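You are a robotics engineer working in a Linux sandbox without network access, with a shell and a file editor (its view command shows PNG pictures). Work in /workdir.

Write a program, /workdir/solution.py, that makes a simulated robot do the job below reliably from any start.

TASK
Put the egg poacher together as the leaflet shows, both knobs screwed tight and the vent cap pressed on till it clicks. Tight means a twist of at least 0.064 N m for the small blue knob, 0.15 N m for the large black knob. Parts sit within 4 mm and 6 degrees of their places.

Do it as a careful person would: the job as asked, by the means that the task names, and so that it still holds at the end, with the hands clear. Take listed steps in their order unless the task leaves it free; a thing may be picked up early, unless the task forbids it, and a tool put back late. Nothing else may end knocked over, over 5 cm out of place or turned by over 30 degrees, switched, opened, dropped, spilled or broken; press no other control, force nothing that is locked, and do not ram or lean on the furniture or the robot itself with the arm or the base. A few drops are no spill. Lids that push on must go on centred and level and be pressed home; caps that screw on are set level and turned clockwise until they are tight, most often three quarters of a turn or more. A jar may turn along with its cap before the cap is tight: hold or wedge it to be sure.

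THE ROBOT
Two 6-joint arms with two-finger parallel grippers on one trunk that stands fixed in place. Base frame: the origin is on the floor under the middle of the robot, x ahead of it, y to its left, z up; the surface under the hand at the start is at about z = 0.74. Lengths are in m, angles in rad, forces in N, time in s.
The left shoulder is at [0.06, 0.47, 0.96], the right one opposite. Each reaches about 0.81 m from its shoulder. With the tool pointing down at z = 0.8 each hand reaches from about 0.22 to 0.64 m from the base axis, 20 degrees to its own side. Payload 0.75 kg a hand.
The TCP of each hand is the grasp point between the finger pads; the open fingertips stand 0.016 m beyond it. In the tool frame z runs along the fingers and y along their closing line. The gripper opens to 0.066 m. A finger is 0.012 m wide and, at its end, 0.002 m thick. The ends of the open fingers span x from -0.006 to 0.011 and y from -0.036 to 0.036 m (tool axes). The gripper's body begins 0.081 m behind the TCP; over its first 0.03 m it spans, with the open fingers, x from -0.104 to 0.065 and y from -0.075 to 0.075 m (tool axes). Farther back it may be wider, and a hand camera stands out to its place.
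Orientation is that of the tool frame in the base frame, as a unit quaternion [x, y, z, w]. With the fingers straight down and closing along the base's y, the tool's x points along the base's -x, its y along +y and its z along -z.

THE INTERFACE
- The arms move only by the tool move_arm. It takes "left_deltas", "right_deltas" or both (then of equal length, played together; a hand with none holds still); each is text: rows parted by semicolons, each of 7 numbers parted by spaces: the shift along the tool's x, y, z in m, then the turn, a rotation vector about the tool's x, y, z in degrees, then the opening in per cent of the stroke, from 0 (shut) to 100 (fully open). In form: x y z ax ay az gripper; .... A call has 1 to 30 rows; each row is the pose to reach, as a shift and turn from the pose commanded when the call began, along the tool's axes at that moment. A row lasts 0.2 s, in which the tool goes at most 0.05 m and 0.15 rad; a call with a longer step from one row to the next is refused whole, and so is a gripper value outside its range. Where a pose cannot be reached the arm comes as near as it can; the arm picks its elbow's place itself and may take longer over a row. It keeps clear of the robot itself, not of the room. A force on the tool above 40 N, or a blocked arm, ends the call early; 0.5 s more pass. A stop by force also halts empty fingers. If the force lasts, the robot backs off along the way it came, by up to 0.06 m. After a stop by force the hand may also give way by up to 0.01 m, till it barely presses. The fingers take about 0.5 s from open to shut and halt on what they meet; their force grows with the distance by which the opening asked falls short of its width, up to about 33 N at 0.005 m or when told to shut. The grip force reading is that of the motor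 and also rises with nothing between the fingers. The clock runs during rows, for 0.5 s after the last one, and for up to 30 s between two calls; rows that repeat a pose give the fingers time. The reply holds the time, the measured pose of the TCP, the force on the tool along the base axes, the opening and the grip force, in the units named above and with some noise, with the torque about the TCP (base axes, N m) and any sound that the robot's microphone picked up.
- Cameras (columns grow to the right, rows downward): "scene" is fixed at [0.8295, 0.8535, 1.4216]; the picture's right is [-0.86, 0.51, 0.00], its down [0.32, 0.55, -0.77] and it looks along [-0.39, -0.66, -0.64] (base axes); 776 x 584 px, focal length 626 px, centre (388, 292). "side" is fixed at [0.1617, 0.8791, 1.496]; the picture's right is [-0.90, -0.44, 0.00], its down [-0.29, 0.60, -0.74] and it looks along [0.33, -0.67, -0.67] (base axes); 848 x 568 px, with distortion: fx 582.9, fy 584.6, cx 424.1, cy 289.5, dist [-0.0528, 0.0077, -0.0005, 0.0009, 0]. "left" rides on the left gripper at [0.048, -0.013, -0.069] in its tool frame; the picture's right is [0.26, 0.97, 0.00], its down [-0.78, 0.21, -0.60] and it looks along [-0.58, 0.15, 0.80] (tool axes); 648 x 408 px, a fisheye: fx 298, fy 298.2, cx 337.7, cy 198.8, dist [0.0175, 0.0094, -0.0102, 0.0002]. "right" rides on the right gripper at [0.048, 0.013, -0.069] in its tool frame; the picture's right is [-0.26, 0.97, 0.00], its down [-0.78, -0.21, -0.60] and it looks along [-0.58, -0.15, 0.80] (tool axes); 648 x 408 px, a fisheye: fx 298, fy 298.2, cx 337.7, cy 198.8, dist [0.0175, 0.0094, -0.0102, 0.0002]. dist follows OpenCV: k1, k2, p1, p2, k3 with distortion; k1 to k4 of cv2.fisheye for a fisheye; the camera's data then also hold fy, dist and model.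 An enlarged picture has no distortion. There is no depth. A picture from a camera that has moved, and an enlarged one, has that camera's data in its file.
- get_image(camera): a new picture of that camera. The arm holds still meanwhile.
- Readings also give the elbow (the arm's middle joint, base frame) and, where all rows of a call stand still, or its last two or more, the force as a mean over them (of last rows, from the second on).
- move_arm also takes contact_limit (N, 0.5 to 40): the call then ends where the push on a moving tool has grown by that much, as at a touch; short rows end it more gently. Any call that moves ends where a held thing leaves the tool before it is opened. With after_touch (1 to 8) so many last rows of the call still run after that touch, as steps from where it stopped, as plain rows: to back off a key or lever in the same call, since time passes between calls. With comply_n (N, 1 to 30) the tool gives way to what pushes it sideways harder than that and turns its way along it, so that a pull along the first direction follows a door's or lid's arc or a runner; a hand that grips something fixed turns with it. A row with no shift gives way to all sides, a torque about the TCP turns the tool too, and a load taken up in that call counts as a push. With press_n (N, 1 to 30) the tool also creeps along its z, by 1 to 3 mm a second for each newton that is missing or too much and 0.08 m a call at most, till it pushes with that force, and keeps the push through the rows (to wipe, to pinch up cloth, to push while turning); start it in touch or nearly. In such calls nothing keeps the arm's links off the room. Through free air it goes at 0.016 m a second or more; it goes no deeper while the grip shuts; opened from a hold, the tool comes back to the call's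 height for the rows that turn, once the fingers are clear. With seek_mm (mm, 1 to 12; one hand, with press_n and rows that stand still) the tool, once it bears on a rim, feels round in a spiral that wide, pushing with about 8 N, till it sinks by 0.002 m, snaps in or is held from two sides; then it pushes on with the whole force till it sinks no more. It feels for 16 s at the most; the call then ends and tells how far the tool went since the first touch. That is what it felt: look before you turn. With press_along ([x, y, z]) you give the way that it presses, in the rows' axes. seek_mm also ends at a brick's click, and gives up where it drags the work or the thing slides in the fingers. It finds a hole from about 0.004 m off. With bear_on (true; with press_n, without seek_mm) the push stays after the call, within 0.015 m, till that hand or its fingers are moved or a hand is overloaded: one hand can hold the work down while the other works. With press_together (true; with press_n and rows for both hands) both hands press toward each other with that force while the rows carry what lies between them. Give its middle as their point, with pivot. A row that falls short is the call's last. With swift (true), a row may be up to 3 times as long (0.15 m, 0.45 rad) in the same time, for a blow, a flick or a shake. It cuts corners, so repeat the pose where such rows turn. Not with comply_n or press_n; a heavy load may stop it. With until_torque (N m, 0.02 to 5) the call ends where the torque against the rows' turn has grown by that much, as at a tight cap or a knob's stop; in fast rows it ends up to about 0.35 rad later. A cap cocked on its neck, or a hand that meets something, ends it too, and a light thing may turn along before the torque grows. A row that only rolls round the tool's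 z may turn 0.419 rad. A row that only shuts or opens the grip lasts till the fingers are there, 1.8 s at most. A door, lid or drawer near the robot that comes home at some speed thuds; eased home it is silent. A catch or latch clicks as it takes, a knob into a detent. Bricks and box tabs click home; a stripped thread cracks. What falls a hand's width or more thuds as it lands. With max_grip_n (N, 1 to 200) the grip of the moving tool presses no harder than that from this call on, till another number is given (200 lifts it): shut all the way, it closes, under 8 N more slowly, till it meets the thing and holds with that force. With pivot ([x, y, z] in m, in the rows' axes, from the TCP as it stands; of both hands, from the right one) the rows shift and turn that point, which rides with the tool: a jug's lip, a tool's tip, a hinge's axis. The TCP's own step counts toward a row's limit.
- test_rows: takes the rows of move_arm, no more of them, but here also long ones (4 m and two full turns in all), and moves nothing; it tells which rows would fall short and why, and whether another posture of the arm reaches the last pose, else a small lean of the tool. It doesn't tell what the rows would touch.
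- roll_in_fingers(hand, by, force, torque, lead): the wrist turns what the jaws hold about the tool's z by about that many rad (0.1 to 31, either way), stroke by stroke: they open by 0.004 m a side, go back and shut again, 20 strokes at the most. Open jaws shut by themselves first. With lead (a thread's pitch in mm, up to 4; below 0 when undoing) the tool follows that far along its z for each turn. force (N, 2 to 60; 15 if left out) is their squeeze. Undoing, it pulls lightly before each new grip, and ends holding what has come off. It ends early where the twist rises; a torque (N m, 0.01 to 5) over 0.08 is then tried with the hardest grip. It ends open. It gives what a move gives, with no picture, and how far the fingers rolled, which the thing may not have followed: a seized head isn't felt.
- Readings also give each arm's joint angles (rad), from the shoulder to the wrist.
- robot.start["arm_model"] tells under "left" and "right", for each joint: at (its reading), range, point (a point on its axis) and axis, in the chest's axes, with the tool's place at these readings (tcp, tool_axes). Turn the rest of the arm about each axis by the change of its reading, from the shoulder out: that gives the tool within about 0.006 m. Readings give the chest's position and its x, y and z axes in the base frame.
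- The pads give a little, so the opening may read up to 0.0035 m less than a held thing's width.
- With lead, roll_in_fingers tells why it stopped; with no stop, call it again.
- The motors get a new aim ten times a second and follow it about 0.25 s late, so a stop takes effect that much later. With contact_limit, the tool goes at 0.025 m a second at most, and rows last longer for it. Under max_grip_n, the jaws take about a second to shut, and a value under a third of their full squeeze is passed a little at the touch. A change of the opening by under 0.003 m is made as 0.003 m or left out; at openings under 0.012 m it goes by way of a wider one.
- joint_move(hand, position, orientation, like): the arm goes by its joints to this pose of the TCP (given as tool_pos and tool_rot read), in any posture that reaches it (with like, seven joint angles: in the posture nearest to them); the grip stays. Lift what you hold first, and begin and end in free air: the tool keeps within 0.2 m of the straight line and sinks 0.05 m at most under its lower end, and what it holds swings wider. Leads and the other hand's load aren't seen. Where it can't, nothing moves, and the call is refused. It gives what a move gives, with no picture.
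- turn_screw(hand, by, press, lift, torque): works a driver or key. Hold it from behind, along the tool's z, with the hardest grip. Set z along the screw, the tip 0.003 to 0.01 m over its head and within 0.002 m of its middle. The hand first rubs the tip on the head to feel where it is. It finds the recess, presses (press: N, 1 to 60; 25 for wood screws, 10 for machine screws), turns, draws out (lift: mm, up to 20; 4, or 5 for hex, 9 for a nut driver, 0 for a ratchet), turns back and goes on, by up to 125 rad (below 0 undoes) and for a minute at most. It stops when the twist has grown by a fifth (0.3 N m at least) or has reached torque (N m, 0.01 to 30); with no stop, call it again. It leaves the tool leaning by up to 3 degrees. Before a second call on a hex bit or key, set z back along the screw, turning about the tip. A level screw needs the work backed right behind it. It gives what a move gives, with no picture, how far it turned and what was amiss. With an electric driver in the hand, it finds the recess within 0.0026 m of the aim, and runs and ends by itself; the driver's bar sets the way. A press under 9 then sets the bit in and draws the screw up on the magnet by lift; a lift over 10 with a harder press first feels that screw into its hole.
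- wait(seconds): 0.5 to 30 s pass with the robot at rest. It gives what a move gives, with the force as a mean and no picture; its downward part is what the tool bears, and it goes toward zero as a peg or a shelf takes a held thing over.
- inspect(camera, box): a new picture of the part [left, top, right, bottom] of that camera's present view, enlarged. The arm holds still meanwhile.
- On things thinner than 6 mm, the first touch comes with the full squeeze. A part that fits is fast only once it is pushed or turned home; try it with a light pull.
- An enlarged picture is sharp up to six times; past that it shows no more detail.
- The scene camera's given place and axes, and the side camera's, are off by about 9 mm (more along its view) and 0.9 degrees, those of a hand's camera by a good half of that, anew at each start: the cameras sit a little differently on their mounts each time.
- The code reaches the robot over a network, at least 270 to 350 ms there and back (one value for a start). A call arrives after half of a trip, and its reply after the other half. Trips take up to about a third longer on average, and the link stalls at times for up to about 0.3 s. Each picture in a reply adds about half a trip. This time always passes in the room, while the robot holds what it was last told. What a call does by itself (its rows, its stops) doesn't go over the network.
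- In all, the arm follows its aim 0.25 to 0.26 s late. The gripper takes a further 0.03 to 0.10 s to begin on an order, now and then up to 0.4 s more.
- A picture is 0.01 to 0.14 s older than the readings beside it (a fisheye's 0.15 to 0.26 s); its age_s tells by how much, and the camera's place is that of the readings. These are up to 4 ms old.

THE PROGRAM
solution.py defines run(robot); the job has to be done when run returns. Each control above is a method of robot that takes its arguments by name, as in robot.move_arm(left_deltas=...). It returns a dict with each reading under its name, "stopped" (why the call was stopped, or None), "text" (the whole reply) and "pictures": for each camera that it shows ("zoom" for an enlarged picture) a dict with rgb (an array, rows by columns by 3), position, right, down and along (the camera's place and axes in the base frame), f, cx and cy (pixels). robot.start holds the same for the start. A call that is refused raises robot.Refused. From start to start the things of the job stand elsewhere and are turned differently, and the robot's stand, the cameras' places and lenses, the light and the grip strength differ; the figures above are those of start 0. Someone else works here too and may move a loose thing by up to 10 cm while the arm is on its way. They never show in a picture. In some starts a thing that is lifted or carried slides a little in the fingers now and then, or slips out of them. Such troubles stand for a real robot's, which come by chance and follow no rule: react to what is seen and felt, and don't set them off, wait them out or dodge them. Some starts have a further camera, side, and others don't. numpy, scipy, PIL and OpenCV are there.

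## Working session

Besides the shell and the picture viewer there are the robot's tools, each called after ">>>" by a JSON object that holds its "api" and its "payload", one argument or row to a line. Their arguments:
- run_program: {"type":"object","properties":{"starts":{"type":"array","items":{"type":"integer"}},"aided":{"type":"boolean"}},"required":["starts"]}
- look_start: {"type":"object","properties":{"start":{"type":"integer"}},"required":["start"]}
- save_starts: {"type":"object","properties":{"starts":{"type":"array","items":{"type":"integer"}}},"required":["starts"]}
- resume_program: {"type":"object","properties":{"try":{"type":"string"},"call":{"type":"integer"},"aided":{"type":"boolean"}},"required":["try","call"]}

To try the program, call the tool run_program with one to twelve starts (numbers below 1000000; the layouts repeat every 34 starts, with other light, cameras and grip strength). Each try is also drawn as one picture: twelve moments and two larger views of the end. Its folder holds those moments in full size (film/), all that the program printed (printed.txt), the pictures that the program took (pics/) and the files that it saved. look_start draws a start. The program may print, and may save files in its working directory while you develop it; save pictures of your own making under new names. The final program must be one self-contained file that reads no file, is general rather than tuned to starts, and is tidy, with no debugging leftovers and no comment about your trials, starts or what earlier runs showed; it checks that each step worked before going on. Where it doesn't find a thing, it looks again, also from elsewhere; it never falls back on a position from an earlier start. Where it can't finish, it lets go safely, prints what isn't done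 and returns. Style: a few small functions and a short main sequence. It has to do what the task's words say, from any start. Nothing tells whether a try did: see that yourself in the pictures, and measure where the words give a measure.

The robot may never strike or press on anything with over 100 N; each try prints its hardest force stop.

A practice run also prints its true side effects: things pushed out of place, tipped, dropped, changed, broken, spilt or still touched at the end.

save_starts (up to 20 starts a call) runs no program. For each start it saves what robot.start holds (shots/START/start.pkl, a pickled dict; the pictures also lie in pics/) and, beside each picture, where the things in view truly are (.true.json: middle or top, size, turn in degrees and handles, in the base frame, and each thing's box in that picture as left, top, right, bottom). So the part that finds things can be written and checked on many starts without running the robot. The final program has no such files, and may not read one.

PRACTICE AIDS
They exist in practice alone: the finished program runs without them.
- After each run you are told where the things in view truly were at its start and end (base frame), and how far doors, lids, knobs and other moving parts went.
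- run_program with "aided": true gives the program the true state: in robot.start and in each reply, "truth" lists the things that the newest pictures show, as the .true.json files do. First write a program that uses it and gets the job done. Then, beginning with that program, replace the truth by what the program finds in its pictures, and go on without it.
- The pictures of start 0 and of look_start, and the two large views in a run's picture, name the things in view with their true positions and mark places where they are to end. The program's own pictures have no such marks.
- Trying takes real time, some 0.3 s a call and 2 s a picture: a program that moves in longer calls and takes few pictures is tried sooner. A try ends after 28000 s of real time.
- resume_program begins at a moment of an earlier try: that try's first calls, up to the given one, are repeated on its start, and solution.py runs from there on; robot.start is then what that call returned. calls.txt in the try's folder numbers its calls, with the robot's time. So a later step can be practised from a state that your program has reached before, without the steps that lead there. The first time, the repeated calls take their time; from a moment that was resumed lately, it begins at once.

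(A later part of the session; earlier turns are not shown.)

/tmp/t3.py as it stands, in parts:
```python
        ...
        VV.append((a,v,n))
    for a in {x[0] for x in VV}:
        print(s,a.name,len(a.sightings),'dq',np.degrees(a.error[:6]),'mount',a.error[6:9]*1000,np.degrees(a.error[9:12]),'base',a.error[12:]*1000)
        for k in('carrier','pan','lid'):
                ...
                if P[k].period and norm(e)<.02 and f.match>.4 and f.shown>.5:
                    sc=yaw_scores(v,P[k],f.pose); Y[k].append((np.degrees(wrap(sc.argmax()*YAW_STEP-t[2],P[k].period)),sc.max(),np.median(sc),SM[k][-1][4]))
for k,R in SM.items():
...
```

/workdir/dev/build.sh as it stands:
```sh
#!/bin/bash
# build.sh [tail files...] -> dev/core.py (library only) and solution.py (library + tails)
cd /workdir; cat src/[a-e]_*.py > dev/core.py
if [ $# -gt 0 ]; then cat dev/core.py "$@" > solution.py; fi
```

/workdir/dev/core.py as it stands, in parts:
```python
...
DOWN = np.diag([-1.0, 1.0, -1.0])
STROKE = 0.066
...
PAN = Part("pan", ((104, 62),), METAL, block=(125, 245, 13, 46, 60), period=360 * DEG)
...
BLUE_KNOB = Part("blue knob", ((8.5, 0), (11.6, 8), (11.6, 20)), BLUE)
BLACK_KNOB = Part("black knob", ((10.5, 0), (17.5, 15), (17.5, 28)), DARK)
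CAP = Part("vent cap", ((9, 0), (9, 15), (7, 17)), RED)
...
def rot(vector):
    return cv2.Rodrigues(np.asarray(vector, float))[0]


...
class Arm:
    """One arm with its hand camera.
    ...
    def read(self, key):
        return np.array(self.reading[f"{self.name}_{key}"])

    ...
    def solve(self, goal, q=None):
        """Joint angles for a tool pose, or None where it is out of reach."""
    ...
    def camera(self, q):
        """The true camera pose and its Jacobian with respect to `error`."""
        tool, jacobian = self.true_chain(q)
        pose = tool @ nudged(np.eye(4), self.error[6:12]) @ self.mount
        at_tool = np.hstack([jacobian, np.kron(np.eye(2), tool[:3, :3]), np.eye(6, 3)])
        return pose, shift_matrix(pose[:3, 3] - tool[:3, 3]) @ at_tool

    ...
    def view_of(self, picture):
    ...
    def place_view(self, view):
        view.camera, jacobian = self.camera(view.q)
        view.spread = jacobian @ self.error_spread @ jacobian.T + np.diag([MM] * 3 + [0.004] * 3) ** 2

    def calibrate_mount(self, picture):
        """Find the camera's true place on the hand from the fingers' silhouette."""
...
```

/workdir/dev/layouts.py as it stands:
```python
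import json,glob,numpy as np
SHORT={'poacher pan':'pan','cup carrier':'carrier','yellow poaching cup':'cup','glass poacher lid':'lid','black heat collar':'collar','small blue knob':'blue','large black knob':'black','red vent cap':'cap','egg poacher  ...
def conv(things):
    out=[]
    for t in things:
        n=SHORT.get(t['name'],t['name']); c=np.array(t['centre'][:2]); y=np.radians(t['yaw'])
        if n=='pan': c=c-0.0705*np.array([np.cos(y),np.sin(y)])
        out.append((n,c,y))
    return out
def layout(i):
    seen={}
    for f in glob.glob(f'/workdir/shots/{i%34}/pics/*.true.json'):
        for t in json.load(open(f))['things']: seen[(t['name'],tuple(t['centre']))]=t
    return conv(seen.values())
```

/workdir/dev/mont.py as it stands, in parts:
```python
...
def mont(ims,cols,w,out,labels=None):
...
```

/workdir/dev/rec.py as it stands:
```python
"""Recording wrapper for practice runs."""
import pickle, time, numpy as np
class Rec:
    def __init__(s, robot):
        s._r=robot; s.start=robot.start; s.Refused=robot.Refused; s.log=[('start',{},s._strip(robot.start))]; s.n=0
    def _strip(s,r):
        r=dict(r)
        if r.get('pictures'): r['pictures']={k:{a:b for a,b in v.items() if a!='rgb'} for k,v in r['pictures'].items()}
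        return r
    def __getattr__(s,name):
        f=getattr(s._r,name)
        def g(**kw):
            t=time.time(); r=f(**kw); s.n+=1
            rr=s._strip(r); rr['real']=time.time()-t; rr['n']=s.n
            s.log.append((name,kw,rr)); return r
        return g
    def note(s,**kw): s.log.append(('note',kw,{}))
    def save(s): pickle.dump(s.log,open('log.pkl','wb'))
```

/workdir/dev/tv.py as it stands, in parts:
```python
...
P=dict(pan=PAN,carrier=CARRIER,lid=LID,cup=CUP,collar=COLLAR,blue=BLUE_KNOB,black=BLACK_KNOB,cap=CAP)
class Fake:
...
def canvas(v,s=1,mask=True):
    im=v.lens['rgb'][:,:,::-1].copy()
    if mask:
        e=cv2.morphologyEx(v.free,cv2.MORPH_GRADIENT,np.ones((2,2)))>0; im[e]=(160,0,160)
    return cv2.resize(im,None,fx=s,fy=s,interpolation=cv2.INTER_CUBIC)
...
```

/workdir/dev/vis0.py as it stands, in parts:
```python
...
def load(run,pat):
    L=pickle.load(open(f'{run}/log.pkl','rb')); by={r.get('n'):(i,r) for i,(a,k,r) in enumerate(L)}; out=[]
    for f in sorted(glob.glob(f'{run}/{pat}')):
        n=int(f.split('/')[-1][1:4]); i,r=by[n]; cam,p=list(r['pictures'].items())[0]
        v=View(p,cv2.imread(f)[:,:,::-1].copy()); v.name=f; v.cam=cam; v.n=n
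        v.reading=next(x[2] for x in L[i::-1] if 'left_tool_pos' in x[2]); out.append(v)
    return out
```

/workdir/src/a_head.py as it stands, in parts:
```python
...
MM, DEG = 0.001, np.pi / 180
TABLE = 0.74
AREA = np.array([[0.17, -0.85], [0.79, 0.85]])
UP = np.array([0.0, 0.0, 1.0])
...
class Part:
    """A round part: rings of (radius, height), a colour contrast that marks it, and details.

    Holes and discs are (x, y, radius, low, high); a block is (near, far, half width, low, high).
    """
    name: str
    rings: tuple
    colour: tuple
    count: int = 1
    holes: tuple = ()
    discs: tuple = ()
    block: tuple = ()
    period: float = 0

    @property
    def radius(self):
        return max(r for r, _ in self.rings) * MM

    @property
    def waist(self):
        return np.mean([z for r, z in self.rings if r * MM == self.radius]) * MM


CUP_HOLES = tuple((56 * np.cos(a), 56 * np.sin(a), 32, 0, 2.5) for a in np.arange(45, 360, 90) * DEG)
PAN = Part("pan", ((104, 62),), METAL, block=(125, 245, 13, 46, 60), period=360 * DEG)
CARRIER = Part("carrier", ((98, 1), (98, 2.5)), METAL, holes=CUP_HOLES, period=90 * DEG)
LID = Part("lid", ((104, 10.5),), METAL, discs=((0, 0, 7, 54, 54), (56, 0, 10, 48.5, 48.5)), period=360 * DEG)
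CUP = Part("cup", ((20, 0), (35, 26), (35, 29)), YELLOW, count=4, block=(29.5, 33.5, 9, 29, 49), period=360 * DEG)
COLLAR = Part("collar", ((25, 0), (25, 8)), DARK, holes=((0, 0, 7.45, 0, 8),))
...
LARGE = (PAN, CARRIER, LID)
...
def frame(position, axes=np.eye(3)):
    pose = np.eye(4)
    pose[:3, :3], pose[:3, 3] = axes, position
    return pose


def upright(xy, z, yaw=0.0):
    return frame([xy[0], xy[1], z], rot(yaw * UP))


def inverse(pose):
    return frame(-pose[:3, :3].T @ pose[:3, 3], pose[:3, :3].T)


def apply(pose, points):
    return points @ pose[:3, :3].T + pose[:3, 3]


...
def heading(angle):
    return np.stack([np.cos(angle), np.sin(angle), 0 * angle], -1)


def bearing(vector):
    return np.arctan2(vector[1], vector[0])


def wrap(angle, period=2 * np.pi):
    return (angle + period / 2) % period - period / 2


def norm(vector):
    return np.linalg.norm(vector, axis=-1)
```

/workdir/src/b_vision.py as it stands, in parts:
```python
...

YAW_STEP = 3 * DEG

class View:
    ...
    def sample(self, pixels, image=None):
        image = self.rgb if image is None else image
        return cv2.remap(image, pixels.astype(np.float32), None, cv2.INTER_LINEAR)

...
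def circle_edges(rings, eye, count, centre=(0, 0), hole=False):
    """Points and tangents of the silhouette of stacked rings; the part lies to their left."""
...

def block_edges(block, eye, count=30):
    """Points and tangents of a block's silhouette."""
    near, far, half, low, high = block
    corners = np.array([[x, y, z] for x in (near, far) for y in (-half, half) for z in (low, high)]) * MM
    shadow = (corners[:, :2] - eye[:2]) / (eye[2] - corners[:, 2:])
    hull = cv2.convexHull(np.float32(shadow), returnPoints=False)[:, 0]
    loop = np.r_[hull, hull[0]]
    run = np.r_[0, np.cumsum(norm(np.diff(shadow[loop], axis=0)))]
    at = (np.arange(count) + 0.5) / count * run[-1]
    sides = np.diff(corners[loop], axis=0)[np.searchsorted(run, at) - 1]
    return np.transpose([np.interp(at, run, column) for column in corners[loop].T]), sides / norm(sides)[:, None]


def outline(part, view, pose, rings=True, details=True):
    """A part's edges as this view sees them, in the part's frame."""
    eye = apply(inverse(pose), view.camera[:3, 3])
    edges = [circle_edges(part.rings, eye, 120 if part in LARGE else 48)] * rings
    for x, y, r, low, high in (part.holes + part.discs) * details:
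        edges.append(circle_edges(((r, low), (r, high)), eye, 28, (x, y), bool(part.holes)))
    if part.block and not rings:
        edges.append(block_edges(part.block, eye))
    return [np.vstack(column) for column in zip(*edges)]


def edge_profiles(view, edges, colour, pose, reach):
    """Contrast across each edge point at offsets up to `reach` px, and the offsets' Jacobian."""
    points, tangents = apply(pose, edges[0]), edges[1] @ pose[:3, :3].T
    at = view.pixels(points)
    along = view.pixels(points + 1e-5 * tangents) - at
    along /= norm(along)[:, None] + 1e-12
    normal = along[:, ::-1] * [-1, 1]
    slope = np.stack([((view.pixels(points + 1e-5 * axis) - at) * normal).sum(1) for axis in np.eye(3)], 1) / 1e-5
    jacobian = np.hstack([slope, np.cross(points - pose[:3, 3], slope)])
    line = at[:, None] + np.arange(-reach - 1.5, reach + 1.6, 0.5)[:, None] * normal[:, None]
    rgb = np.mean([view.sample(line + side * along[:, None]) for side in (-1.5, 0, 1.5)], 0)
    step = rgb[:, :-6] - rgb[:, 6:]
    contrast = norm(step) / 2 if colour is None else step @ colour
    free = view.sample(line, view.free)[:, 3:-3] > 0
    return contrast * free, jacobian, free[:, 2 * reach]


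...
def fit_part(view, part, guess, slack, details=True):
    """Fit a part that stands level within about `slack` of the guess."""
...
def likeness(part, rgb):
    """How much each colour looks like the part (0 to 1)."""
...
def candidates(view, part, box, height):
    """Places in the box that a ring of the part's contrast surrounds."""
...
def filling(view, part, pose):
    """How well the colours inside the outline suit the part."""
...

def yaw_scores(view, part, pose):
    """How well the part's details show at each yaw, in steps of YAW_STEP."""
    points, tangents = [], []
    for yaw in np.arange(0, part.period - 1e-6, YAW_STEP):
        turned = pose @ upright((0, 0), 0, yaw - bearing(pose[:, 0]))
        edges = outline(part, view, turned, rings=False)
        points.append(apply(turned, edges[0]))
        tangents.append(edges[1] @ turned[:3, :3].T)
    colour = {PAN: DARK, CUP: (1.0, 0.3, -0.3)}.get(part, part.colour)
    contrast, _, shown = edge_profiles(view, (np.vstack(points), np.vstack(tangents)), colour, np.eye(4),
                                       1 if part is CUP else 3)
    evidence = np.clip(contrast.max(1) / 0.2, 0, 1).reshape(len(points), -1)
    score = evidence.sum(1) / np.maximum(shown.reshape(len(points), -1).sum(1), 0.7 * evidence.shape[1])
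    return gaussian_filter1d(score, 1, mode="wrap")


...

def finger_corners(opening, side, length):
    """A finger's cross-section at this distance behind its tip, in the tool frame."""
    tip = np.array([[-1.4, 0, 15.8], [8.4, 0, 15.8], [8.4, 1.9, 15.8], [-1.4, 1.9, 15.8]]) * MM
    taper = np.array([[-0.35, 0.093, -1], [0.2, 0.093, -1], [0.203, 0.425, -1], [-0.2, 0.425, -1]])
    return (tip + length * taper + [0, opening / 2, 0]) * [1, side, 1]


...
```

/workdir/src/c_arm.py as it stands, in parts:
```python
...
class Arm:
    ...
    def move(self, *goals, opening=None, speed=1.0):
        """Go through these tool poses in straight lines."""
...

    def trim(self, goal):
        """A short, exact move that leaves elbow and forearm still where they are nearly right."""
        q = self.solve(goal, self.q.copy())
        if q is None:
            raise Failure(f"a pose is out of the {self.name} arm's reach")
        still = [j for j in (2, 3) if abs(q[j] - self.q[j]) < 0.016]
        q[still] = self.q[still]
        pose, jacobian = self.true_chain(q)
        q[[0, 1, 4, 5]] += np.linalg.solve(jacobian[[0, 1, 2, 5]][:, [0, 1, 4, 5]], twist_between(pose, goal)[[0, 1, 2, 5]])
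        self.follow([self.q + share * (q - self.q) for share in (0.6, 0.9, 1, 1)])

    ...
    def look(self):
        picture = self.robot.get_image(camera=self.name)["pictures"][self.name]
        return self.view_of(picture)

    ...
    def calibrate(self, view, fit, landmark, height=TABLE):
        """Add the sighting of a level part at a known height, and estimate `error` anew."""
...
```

```bash
cd /workdir; python3 - <<'E'
b=open('src/b_vision.py').read()
old=b[b.index('def block_edges('):b.index('def edge_profiles')]
new='''def outline(part, view, pose, rings=True, details=True):
    """A part's edges as this view sees them, in the part's frame."""
    eye = apply(inverse(pose), view.camera[:3, 3])
    edges = [circle_edges(part.rings, eye, 120 if part in LARGE else 48)] * rings
    for x, y, r, low, high in (part.holes + part.discs) * details:
        edges.append(circle_edges(((r, low), (r, high)), eye, 28, (x, y), bool(part.holes)))
    return [np.vstack(column) for column in zip(*edges)]


'''
b=b.replace(old,new)
old=b[b.index('def yaw_scores('):b.index('def finger_corners')]
new='''def detail_yaw(view, part, pose):
    """The yaw at which the part's holes or discs lie best on contrasts."""
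    yaws = YAWS[YAWS < part.period]
    points, tangents = outline(part, view, pose, rings=False)
    turns = [upright((0, 0), 0, yaw - bearing(pose[:, 0])) for yaw in yaws]
    edges = [np.vstack([apply(turn, column) for turn in turns]) for column in (points, tangents)]
    contrast, _, shown = edge_profiles(view, edges, part.colour, pose, 3)
    evidence = np.where(shown, np.clip(contrast.max(1) / 0.2, 0, 1) - 0.3, 0).reshape(len(yaws), -1)
    return yaws[gaussian_filter1d(evidence.sum(1), 1, mode="wrap").argmax()]


def handle_votes(view, pose):
    """For each yaw, how dark the picture is where the pan's handle would be."""
    spots = np.stack(np.meshgrid(np.arange(135, 240, 15), [-9, 0, 9], [58]), -1).reshape(-1, 3) * MM
    points = np.array([apply(upright(pose[:2, 3], pose[2, 3], yaw), spots) for yaw in YAWS])
    pixels = view.pixels(points)
    counted = view.sample(pixels, view.free) * (points[..., 0] > AREA[0, 0] + 0.04)
    return ((likeness(COLLAR, view.sample(pixels)) - 0.3) * counted).mean(1)


def tab_votes(view, pose):
    """For each yaw, how well the picture suits a cup's tab there: yellow outside the cup, bright inside."""
    spots = np.stack(np.meshgrid([31.5], np.arange(-7.5, 8, 2.5), [49, 44, 39]), -1).reshape(-1, 3) * MM
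    points = np.array([apply(upright(pose[:2, 3], pose[2, 3], yaw), spots) for yaw in YAWS])
    pixels, local, eye = view.pixels(points), apply(inverse(pose), points), apply(inverse(pose), view.camera[:3, 3])
    behind = norm((eye + (local - eye) * (eye[2] - 29 * MM) / (eye[2] - local[..., 2:]))[..., :2])
    rgb = view.sample(pixels)
    flange = view.sample(view.pixels(apply(pose, (heading(YAWS) * 31.5 + 29 * UP) * MM))[None])[0]
    flange = np.median(flange[likeness(CUP, flange) >= np.median(likeness(CUP, flange))], 0)
    bright = np.clip(1.5 - norm(rgb - flange) / norm(flange) / 0.12, 0, 1)
    votes = np.where(behind > 36.5 * MM, likeness(CUP, rgb) - 0.5, (behind < 27 * MM) * (spots[:, 2] > 45 * MM) * (bright - 0.5))
    return (votes * view.sample(pixels, view.free)).mean(1)


def find(view, part, box=AREA, height=TABLE):
    """Well-matching fits of the part standing inside the box, best first."""
    fits = []
    for xy in candidates(view, part, box, height):
        if filling(view, part, upright(xy, height)) < 0.3:
            continue
        fit = fit_part(view, part, upright(xy, height), 8 * MM if part in LARGE else 4 * MM, not part.period)
        if part in (CARRIER, LID):
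            fit = fit_part(view, part, upright(fit.xy, height, detail_yaw(view, part, fit.pose)), 3 * MM)
        fit.fill = filling(view, part, fit.pose)
        fits.append(fit)
    return sorted(fits, key=lambda fit: -fit.match)


'''
b=b.replace(old,new).replace('YAW_STEP = 3 * DEG','YAWS = np.arange(0, 360, 3) * DEG')
open('src/b_vision.py','w').write(b)
a=open('src/a_head.py').read()
a=a.replace(' block=(125, 245, 13, 46, 60),','').replace(' block=(29.5, 33.5, 9, 29, 49),','').replace('    block: tuple = ()\n','').replace('; a block is (near, far, half width, low, high).','.')
open('src/a_head.py','w').write(a)
t=open('/tmp/t3.py').read()
t=t.replace("sc=yaw_scores(v,P[k],f.pose); Y[k].append((np.degrees(wrap(sc.argmax()*YAW_STEP-t[2],P[k].period)),sc.max(),np.median(sc),SM[k][-1][4]))",
"sc=(tab_votes if k=='cup' else handle_votes)(v,f.pose); y=YAWS[gaussian_filter1d(sc,1.5,mode='wrap').argmax()] if k in('cup','pan') else f.yaw; Y[k].append((np.degrees(wrap(y-t[2],P[k].period)),sc.max(),np.median(sc),SM[k][-1][4]))").replace('[:40]','[:70]')
t=t.replace("    for a in {x[0] for x in VV}:\n","    for a in ():\n")
open('/tmp/t3.py','w').write(t)
E
bash dev/build.sh; export OMP_NUM_THREADS=1 OPENBLAS_NUM_THREADS=1; time python3 /tmp/t3.py | grep -A1 -E "true|yaw" | grep -E "true|yaw"
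```

```text
pan 35 true err,match,shown,fill,dist,dz pct10/50/90
  yaw -147/0.00/-0.13@0.26 -24/0.00/-0.16@0.28 -131/0.37/0.00@0.29 -24/0.29/-0.04@0.30 -7/0.68/0.00@0.31 -11/0.26/-0.18@0.32 139/0.19/-0.03@0.35 1/0.62/0.00@0.36 -58/0.22/-0.08@0.36 12/0.43/0.00@0.37 139/0.36/-0.01@0.37 3/0.66/0.00@0.39 -13/0.60/0.00@0.39 0/0.53/-0.06@0.43 -9/0.59/-0.12@0.43 8/0.53/-0.11@0.44 149/0.67/0.00@0.52 175/0.67/0.00@0.52 -69/0.39/0.00@0.53 -60/0.25/-0.07@0.57 -67/0.67/-0.09@0.69
carrier 59 true err,match,shown,fill,dist,dz pct10/50/90
  yaw 0/0.27/0.00@0.13 0/0.13/0.00@0.14 1/0.17/0.00@0.14 0/0.36/0.00@0.14 0/0.25/0.00@0.15 0/0.33/0.00@0.15 0/0.19/0.00@0.16 0/0.41/0.00@0.16 0/0.23/0.00@0.16 0/0.21/0.00@0.16 0/0.43/0.00@0.17 0/0.01/-0.01@0.17 0/0.03/-0.01@0.18 0/0.34/0.00@0.19 0/0.20/0.00@0.19 0/0.36/0.00@0.19 0/0.40/0.00@0.19 0/0.34/0.00@0.19 0/0.36/-0.00@0.20 0/0.15/0.00@0.20 0/0.20/-0.00@0.20 1/0.15/-0.02@0.21 0/0.17/-0.05@0.21 0/0.25/0.00@0.23 0/0.06/0.00@0.25 0/0.13/0.00@0.25 0/0.31/-0.01@0.27 0/0.39/0.00@0.27 0/0.39/-0.06@0.28 0/0.09/-0.01@0.29 0/0.56/-0.07@0.29 0/0.61/-0.09@0.29 0/0.31/-0.03@0.30 0/0.26/-0.04@0.30 0/0.37/-0.10@0.30 0/0.45/-0.13@0.31 0/0.32/-0.10@0.31 0/0.25/0.00@0.33 0/0.59/-0.04@0.33 0/0.60/0.00@0.35 0/0.03/0.00@0.35 0/0.10/0.00@0.39 0/0.10/0.00@0.39 0/0.18/-0.23@0.40 0/0.15/-0.24@0.40 0/0.13/-0.25@0.40 0/0.11/-0.18@0.40 0/0.00/0.00@0.43 0/0.20/0.00@0.45 0/0.00/-0.03@0.72 0/0.00/-0.16@0.76 0/0.00/-0.20@0.78 0/-0.12/-0.29@0.81
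lid 37 true err,match,shown,fill,dist,dz pct10/50/90
  yaw 0/0.17/0.00@0.16 0/0.20/0.00@0.17 0/0.11/0.00@0.20 0/0.15/-0.03@0.20 0/0.00/-0.03@0.20 0/0.45/0.00@0.20 0/0.21/0.00@0.20 0/0.30/-0.01@0.20 0/0.46/0.00@0.20 -1/0.42/0.00@0.20 0/0.14/-0.04@0.21 0/0.20/0.00@0.21 0/0.57/0.00@0.25 0/0.54/0.00@0.25 0/0.68/0.00@0.25 -1/0.23/0.00@0.28 0/0.33/-0.04@0.30 -1/0.30/-0.03@0.30 0/0.52/-0.06@0.30 0/0.20/-0.03@0.31 0/0.21/-0.09@0.33 156/0.19/-0.11@0.35 0/0.47/-0.05@0.38 30/0.51/-0.23@0.40 -6/0.28/-0.09@0.40 0/0.34/-0.26@0.46 -74/0.59/-0.10@0.54
cup 121 true err,match,shown,fill,dist,dz pct10/50/90
  yaw -105/0.00/-0.21@0.18 0/0.05/-0.14@0.19 0/0.05/-0.14@0.19 0/0.41/-0.14@0.19 -87/0.00/-0.23@0.19 1/0.03/-0.10@0.19 12/0.00/-0.21@0.20 0/0.13/-0.27@0.20 0/0.14/-0.33@0.20 0/0.14/-0.33@0.20 -102/0.00/-0.14@0.21 2/0.09/-0.17@0.21 0/0.08/-0.40@0.24 0/0.16/0.00@0.25 -107/0.00/-0.19@0.25 -11/0.00/-0.07@0.26 2/0.06/-0.20@0.27 -23/0.00/-0.07@0.27 2/0.05/-0.43@0.27 -1/0.14/-0.38@0.27 16/0.00/-0.10@0.27 3/-0.01/-0.41@0.28 -101/0.00/-0.15@0.28 -14/-0.01/-0.50@0.28 6/0.05/-0.00@0.29 -11/0.00/-0.09@0.29 2/0.07/-0.47@0.30 9/0.00/-0.12@0.30 18/0.00/-0.17@0.31 -2/0.47/-0.17@0.31 13/-0.07/-0.45@0.32 6/0.02/-0.17@0.32 -77/-0.06/-0.45@0.32 0/0.36/-0.05@0.32 0/0.11/-0.20@0.33 3/0.29/0.00@0.33 10/-0.00/-0.43@0.33 40/-0.07/-0.36@0.34 3/0.08/-0.12@0.34 -2/0.10/-0.49@0.34 3/0.10/-0.00@0.35 -1/0.17/-0.03@0.35 -13/0.18/-0.03@0.36 -13/0.17/-0.05@0.36 -13/0.17/-0.06@0.36 3/0.09/-0.28@0.36 6/0.07/-0.13@0.36 0/0.09/-0.33@0.37 2/0.06/-0.50@0.37 2/0.09/-0.21@0.38 0/0.35/-0.17@0.38 -2/0.35/-0.32@0.38 -180/0.00/0.00@0.38 4/0.03/-0.05@0.39 42/0.00/-0.14@0.39 3/0.35/0.00@0.39 0/-0.03/-0.37@0.39 0/0.50/-0.28@0.40 99/-0.03/-0.35@0.41 0/0.07/-0.02@0.41 2/0.04/-0.33@0.41 -45/0.17/-0.47@0.41 -29/0.38/-0.21@0.41 -122/0.00/-0.17@0.42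 -22/0.00/-0.21@0.42 170/0.50/0.50@0.42 0/0.08/-0.21@0.42 1/0.08/-0.21@0.42 0/0.09/-0.21@0.42 0/0.07/-0.21@0.42
collar 28 true err,match,shown,fill,dist,dz pct10/50/90
blue 41 true err,match,shown,fill,dist,dz pct10/50/90
black 21 true err,match,shown,fill,dist,dz pct10/50/90
cap 63 true err,match,shown,fill,dist,dz pct10/50/90
real	1m20.769s
user	1m16.146s
sys	0m4.844s
```

```bash
cd /workdir; export OMP_NUM_THREADS=1; cat > /tmp/t7.py <<'E'
import sys; sys.path.insert(0,'/workdir/dev')
from tv import *
r=Fake(0); A={h:Arm(r,h) for h in('left','right')}
def gaze(p,yaw,pitch): return frame(p,rot(yaw*UP)@rot([0,-pitch,0])@DOWN)
S=[(.36,.05,1.0,0,-12),(.46,.05,1.0,-15,22),(.42,.26,.97,-70,5),(.36,.42,1.0,10,-12),(.46,.45,1.0,0,22),(.45,.30,.95,70,0)]
xs,ys=np.arange(.2,.84,.005),np.arange(-.8,.8,.005); G=np.stack(np.broadcast_arrays(*np.ix_(xs,ys),TABLE+.01),-1); tot=np.zeros(G.shape[:2]); ims=[]
for h,a in A.items():
    s=1 if h=='left' else -1
    a.calibrate_mount(r.start['pictures'][h]); v=a.view_of(r.start['pictures'][h]); ims.append(canvas(v))
    for x,y,z,yaw,pitch in S:
        q=a.solve(gaze([x,s*y,z],s*yaw*DEG,pitch*DEG)); print(h,x,y,None if q is None else np.degrees(q))
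        if q is None: continue
        v.q=q; a.place_view(v); ok=v.sample(v.pixels(G),cv2.erode(v.free,np.ones((21,21))))*(norm(G-v.camera[:3,3])<.55); tot+=ok
im=cv2.applyColorMap(np.uint8(np.clip(tot*50,0,255)),cv2.COLORMAP_JET)[::-1,::-1]
mont(ims+[cv2.resize(im,None,fx=2,fy=2,interpolation=0)],3,640,'/tmp/a.png'); print([int((tot==k).sum()) for k in range(6)])
E
python3 /tmp/t7.py
```

```text
left 0.36 0.05 [ 50.9  42.4  37.2   9.8 107.8  53.2]
left 0.46 0.05 [ 50.7  34.2  53.8 -13.1  74.3  37.3]
left 0.42 0.26 [ 28.7  10.5  94.    3.4  71.8 -42.3]
left 0.36 0.42 [  7.2  -1.6 104.4   3.5  88.8  16.7]
left 0.46 0.45 [  3.5  -4.4 109.6  -1.7  52.9   4.2]
left 0.45 0.3 [23.6 15.5 90.7  0.  73.8 93.5]
right 0.36 0.05 [ 50.9  42.4  37.3   9.8 107.8  53.2]
right 0.46 0.05 [ 50.7  34.2  53.8 -13.1  74.3  37.3]
right 0.42 0.26 [ 28.7  10.5  94.    3.4  71.8 -42.4]
right 0.36 0.42 [  7.1  -1.6 104.4   3.5  88.8  16.7]
right 0.46 0.45 [  3.5  -4.4 109.6  -1.6  52.9   4.2]
right 0.45 0.3 [23.5 15.4 90.7  0.1 73.8 93.5]
[3114, 9672, 10671, 8466, 5281, 1957]
```

View /tmp/a.png

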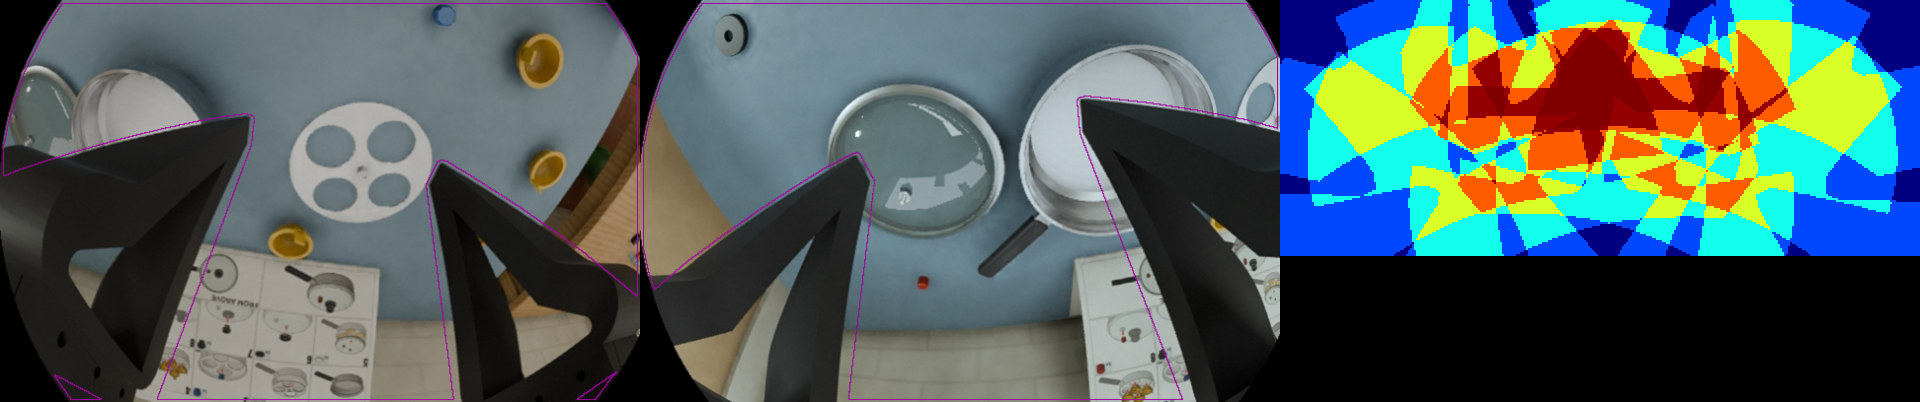

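```bash
cd /workdir; export OMP_NUM_THREADS=1; cat > /tmp/t7.py <<'E'
import sys; sys.path.insert(0,'/workdir/dev')
from tv import *
import itertools
r=Fake(0); A={h:Arm(r,h) for h in('left','right')}
def gaze(p,yaw,pitch): return frame(p,rot(yaw*UP)@rot([0,-pitch,0])@DOWN)
xs,ys=np.arange(.21,.81,.015),np.arange(-.735,.74,.015); G=np.stack(np.broadcast_arrays(*np.ix_(xs,ys),TABLE+.01),-1)
a=A['left']; a.calibrate_mount(r.start['pictures']['left']); v=a.view_of(r.start['pictures']['left']); fr=cv2.erode(v.free,np.ones((25,25))); C={}
for c in itertools.product((.28,.36,.44,.52),(.05,.15,.3,.45,.55),(1.0,),(-90,-60,-30,0,30,60,90),(-10,5,20)):
    x,y,z,yaw,pitch=c; q=a.solve(gaze([x,y,z],yaw*DEG,pitch*DEG))
    if q is None or q[1]>.8 or abs(q[3])>.6: continue
    v.q=q; a.place_view(v); ray=G-v.camera[:3,3]; ok=v.sample(v.pixels(G),fr)*(norm(ray)<.5); ok=ok.astype(int); C[c]=ok+ok[:,::-1]
K=list(C); print(len(K)); rng=np.random.default_rng(0); best=(0,)
f=lambda t:np.array([0,3,5,6,6.3])[np.minimum(t,4)].mean()
for rep in range(6):
    S=[K[i] for i in rng.integers(len(K),size=7)]
    for it in range(28):
        j=it%7; rest=sum(C[s] for i,s in enumerate(S) if i!=j); S[j]=max(K,key=lambda k:f(rest+C[k]))
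    tot=sum(C[s] for s in S); print(round(f(tot),3),sorted(S,key=lambda s:s[1]),[int((tot==k).sum()) for k in range(4)])
E
python3 /tmp/t7.py
```

```text
369
5.378 [(0.28, 0.05, 1.0, 0, -10), (0.44, 0.15, 1.0, 0, -10), (0.52, 0.3, 1.0, -60, -10), (0.52, 0.3, 1.0, 30, -10), (0.52, 0.45, 1.0, 30, -10), (0.52, 0.45, 1.0, 60, -10), (0.52, 0.55, 1.0, 30, -10)] [42, 428, 1216, 1620]
5.35 [(0.44, 0.05, 1.0, 90, -10), (0.44, 0.15, 1.0, -90, -10), (0.52, 0.3, 1.0, -60, -10), (0.52, 0.45, 1.0, 60, -10), (0.52, 0.45, 1.0, -60, -10), (0.52, 0.45, 1.0, 30, -10), (0.52, 0.45, 1.0, 90, -10)] [59, 346, 1481, 1388]
5.344 [(0.44, 0.05, 1.0, 90, -10), (0.36, 0.05, 1.0, 0, -10), (0.52, 0.3, 1.0, -60, -10), (0.52, 0.45, 1.0, -30, 20), (0.52, 0.45, 1.0, 30, -10), (0.52, 0.45, 1.0, 90, -10), (0.52, 0.45, 1.0, 60, -10)] [69, 318, 1483, 1568]
5.378 [(0.28, 0.05, 1.0, 0, -10), (0.44, 0.15, 1.0, 0, -10), (0.52, 0.3, 1.0, 30, -10), (0.52, 0.3, 1.0, -60, -10), (0.52, 0.45, 1.0, 30, -10), (0.52, 0.45, 1.0, 60, -10), (0.52, 0.55, 1.0, 30, -10)] [42, 428, 1216, 1620]
5.378 [(0.28, 0.05, 1.0, 0, -10), (0.44, 0.15, 1.0, 0, -10), (0.52, 0.3, 1.0, -60, -10), (0.52, 0.3, 1.0, 30, -10), (0.52, 0.45, 1.0, 30, -10), (0.52, 0.45, 1.0, 60, -10), (0.52, 0.55, 1.0, 30, -10)] [42, 428, 1216, 1620]
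5.25 [(0.36, 0.05, 1.0, 0, -10), (0.52, 0.15, 1.0, -30, 20), (0.52, 0.15, 1.0, 90, -10), (0.52, 0.45, 1.0, 30, -10), (0.52, 0.45, 1.0, 30, 20), (0.28, 0.45, 1.0, -30, -10), (0.52, 0.55, 1.0, -60, -10)] [40, 502, 1425, 1670]
```

```bash
cd /workdir; cat > src/d_bench.py <<'E'
# ---------------------------------------------------------------- the things on the table

SURVEY = ((0.33, 0.42, 0), (0.30, 0.06, 0), (0.45, 0.12, -20), (0.50, 0.30, -70),
          (0.55, 0.28, 0), (0.52, 0.45, 90), (0.52, 0.48, 30))
PARKING = (0.33, 0.45, 0)


@dataclass(eq=False)
class Thing:
    """A part as last seen. `mark` names it as a landmark for as long as it stays put."""
    part: Part
    pose: np.ndarray
    level: float = TABLE
    votes: np.ndarray = 0.0
    mark: int = 0

    @property
    def xy(self):
        return self.pose[:2, 3]

    @property
    def yaw(self):
        return bearing(self.pose[:, 0])

    def moved_to(self, pose):
        self.pose, self.votes, self.mark = pose, 0.0, self.mark + 1

    def update(self, view, fit):
        yaw = fit.yaw if self.part in (CARRIER, LID) else self.yaw
        if self.part in (PAN, CUP):
            self.votes = self.votes + (tab_votes if self.part is CUP else handle_votes)(view, fit.pose)
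            yaw = YAWS[gaussian_filter1d(self.votes, 1.5, mode="wrap").argmax()]
        self.pose = upright(fit.xy, fit.pose[2, 3], yaw)


class Bench:
    """Both arms and all the parts."""

    def __init__(self, robot):
        self.left, self.right = self.arms = Arm(robot, "left"), Arm(robot, "right")
        self.things, self.busy = [], None

    def __getitem__(self, part):
        return next(thing for thing in self.things if thing.part is part)

    def use(self, arm):
        """Park the other arm, so that this one has the table to itself."""
        if self.busy not in (None, arm):
            self.busy.travel(overlook(self.busy, *PARKING), opening=STROKE)
        self.busy = arm
        return arm


def overlook(arm, x, y, yaw):
    side = np.sign(arm.shoulder[1])
    return frame([x, side * y, TABLE + 0.26], rot(side * yaw * DEG * UP) @ DOWN)


def good(fit):
    return fit.match > 0.3 and fit.shown > 0.45 and fit.fill > 0.35


def survey(bench):
    """Look over the whole table with both hands, calibrating them on the way."""
    views = []
    for arm in bench.arms:
        bench.use(arm)
        for station in SURVEY:
            arm.travel(overlook(arm, *station), opening=STROKE)
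            view = arm.look()
            views.append((arm, view))
            for part in LARGE:
                for fit in find(view, part)[:1]:
                    if good(fit) and fit.match > 0.4:
                        arm.calibrate(view, fit, f"{part.name} 0")
    return views
E
python3 - <<'E'
c=open('/workdir/src/c_arm.py').read()
c=c.replace('''    def trim(self, goal):''','''    def raised(self, pose, height):
        """The pose drawn back along the fingers to this height, and in toward the shoulder if need be."""
        pose = pose @ frame(UP * min(0, (height - pose[2, 3]) / pose[2, 2]))
        inward = -heading(bearing(pose[:3, 3] - self.shoulder))
        for _ in range(30):
            if self.solve(pose) is not None:
                break
            pose = frame(pose[:3, 3] + 3 * MM * inward, pose[:3, :3])
        return pose

    def travel(self, goal, height=TABLE + 0.17, opening=None):
        """Go to a pose by way of a safe height."""
        ends = [self.raised(pose, height) for pose in (self.tool, goal) if pose[2, 3] < height - 0.01]
        self.move(*ends, goal, opening=opening)

    def trim(self, goal):''')
open('/workdir/src/c_arm.py','w').write(c)
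E
cat > dev/harness.py <<'E'


# ---------------------------------------------------------------- dev harness
import sys, pickle, traceback, time
sys.path.insert(0, '/workdir/dev')
from rec import Rec
from layouts import conv
np.set_printoptions(precision=1, suppress=True, linewidth=200)
SHORT = dict(pan=PAN, carrier=CARRIER, lid=LID, cup=CUP, collar=COLLAR, blue=BLUE_KNOB, black=BLACK_KNOB, cap=CAP)
_look = Arm.look
def look_and_save(self):
    view = _look(self)
    n = self.robot.n
    cv2.imwrite(f'i{n:04d}.png', view.lens['rgb'][:, :, ::-1])
    self.robot.note(view=n, arm=self.name, q=view.q, opening=view.opening, error=self.error.copy(), spread=self.error_spread.copy(), mount=self.mount, white=self.white)
    return view
Arm.look = look_and_save
def say(robot, *a): print(f'[{robot.n}]', *a, flush=True)
def dump(bench, name):
    arms = [{k: v for k, v in a.__dict__.items() if k not in ('robot', 'reading')} for a in bench.arms]
    things = [{**t.__dict__, 'part': t.part.name} for t in bench.things]
    n = bench.left.robot.n
    pickle.dump(dict(arms=arms, things=things, busy=bench.busy and bench.busy.name, n=n), open(f'state_{name}.pkl', 'wb'))
    print(f'[{n}] checkpoint {name}', flush=True)
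def restore(robot, path):
    s = pickle.load(open(path, 'rb')); bench = Bench.__new__(Bench); arms = []
    reply = robot.wait(seconds=0.5); robot.n = s['n'] + 1
    for d in s['arms']:
        a = Arm.__new__(Arm); a.__dict__.update(d); a.robot = robot; a.reading = reply; arms.append(a)
    bench.left, bench.right = bench.arms = tuple(arms); parts = {p.name: p for p in SHORT.values()}
    bench.things = [Thing(**{**t, 'part': parts[t['part']]}) for t in s['things']]
    bench.busy = {a.name: a for a in arms}.get(s['busy'])
    return bench
def true_things(robot):
    t = robot.start['truth']; t = t['things'] if isinstance(t, dict) else t
    return [Thing(SHORT[n], upright(c, TABLE, y)) for n, c, y in conv(t) if n in SHORT]
def guarded(robot, main):
    robot = Rec(robot)
    try: main(robot)
    except Exception: traceback.print_exc(file=sys.stdout)
    finally: robot.save()
E
cat > dev/x1.py <<'E'
def main(robot):
    bench = Bench(robot)
    for a in bench.arms: print(a.name, a.calibrate_mount(robot.start['pictures'][a.name]), end=' ')
    t = time.time(); views = survey(bench)
    for a in bench.arms: say(robot, a.name, len(a.sightings), np.degrees(a.error[:6]))
    dump(bench, 'survey'); print('real', int(time.time() - t))
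def run(robot): guarded(robot, main)
E
bash dev/build.sh dev/harness.py dev/x1.py; python3 -c "import solution"
```

```text
(no output)
```

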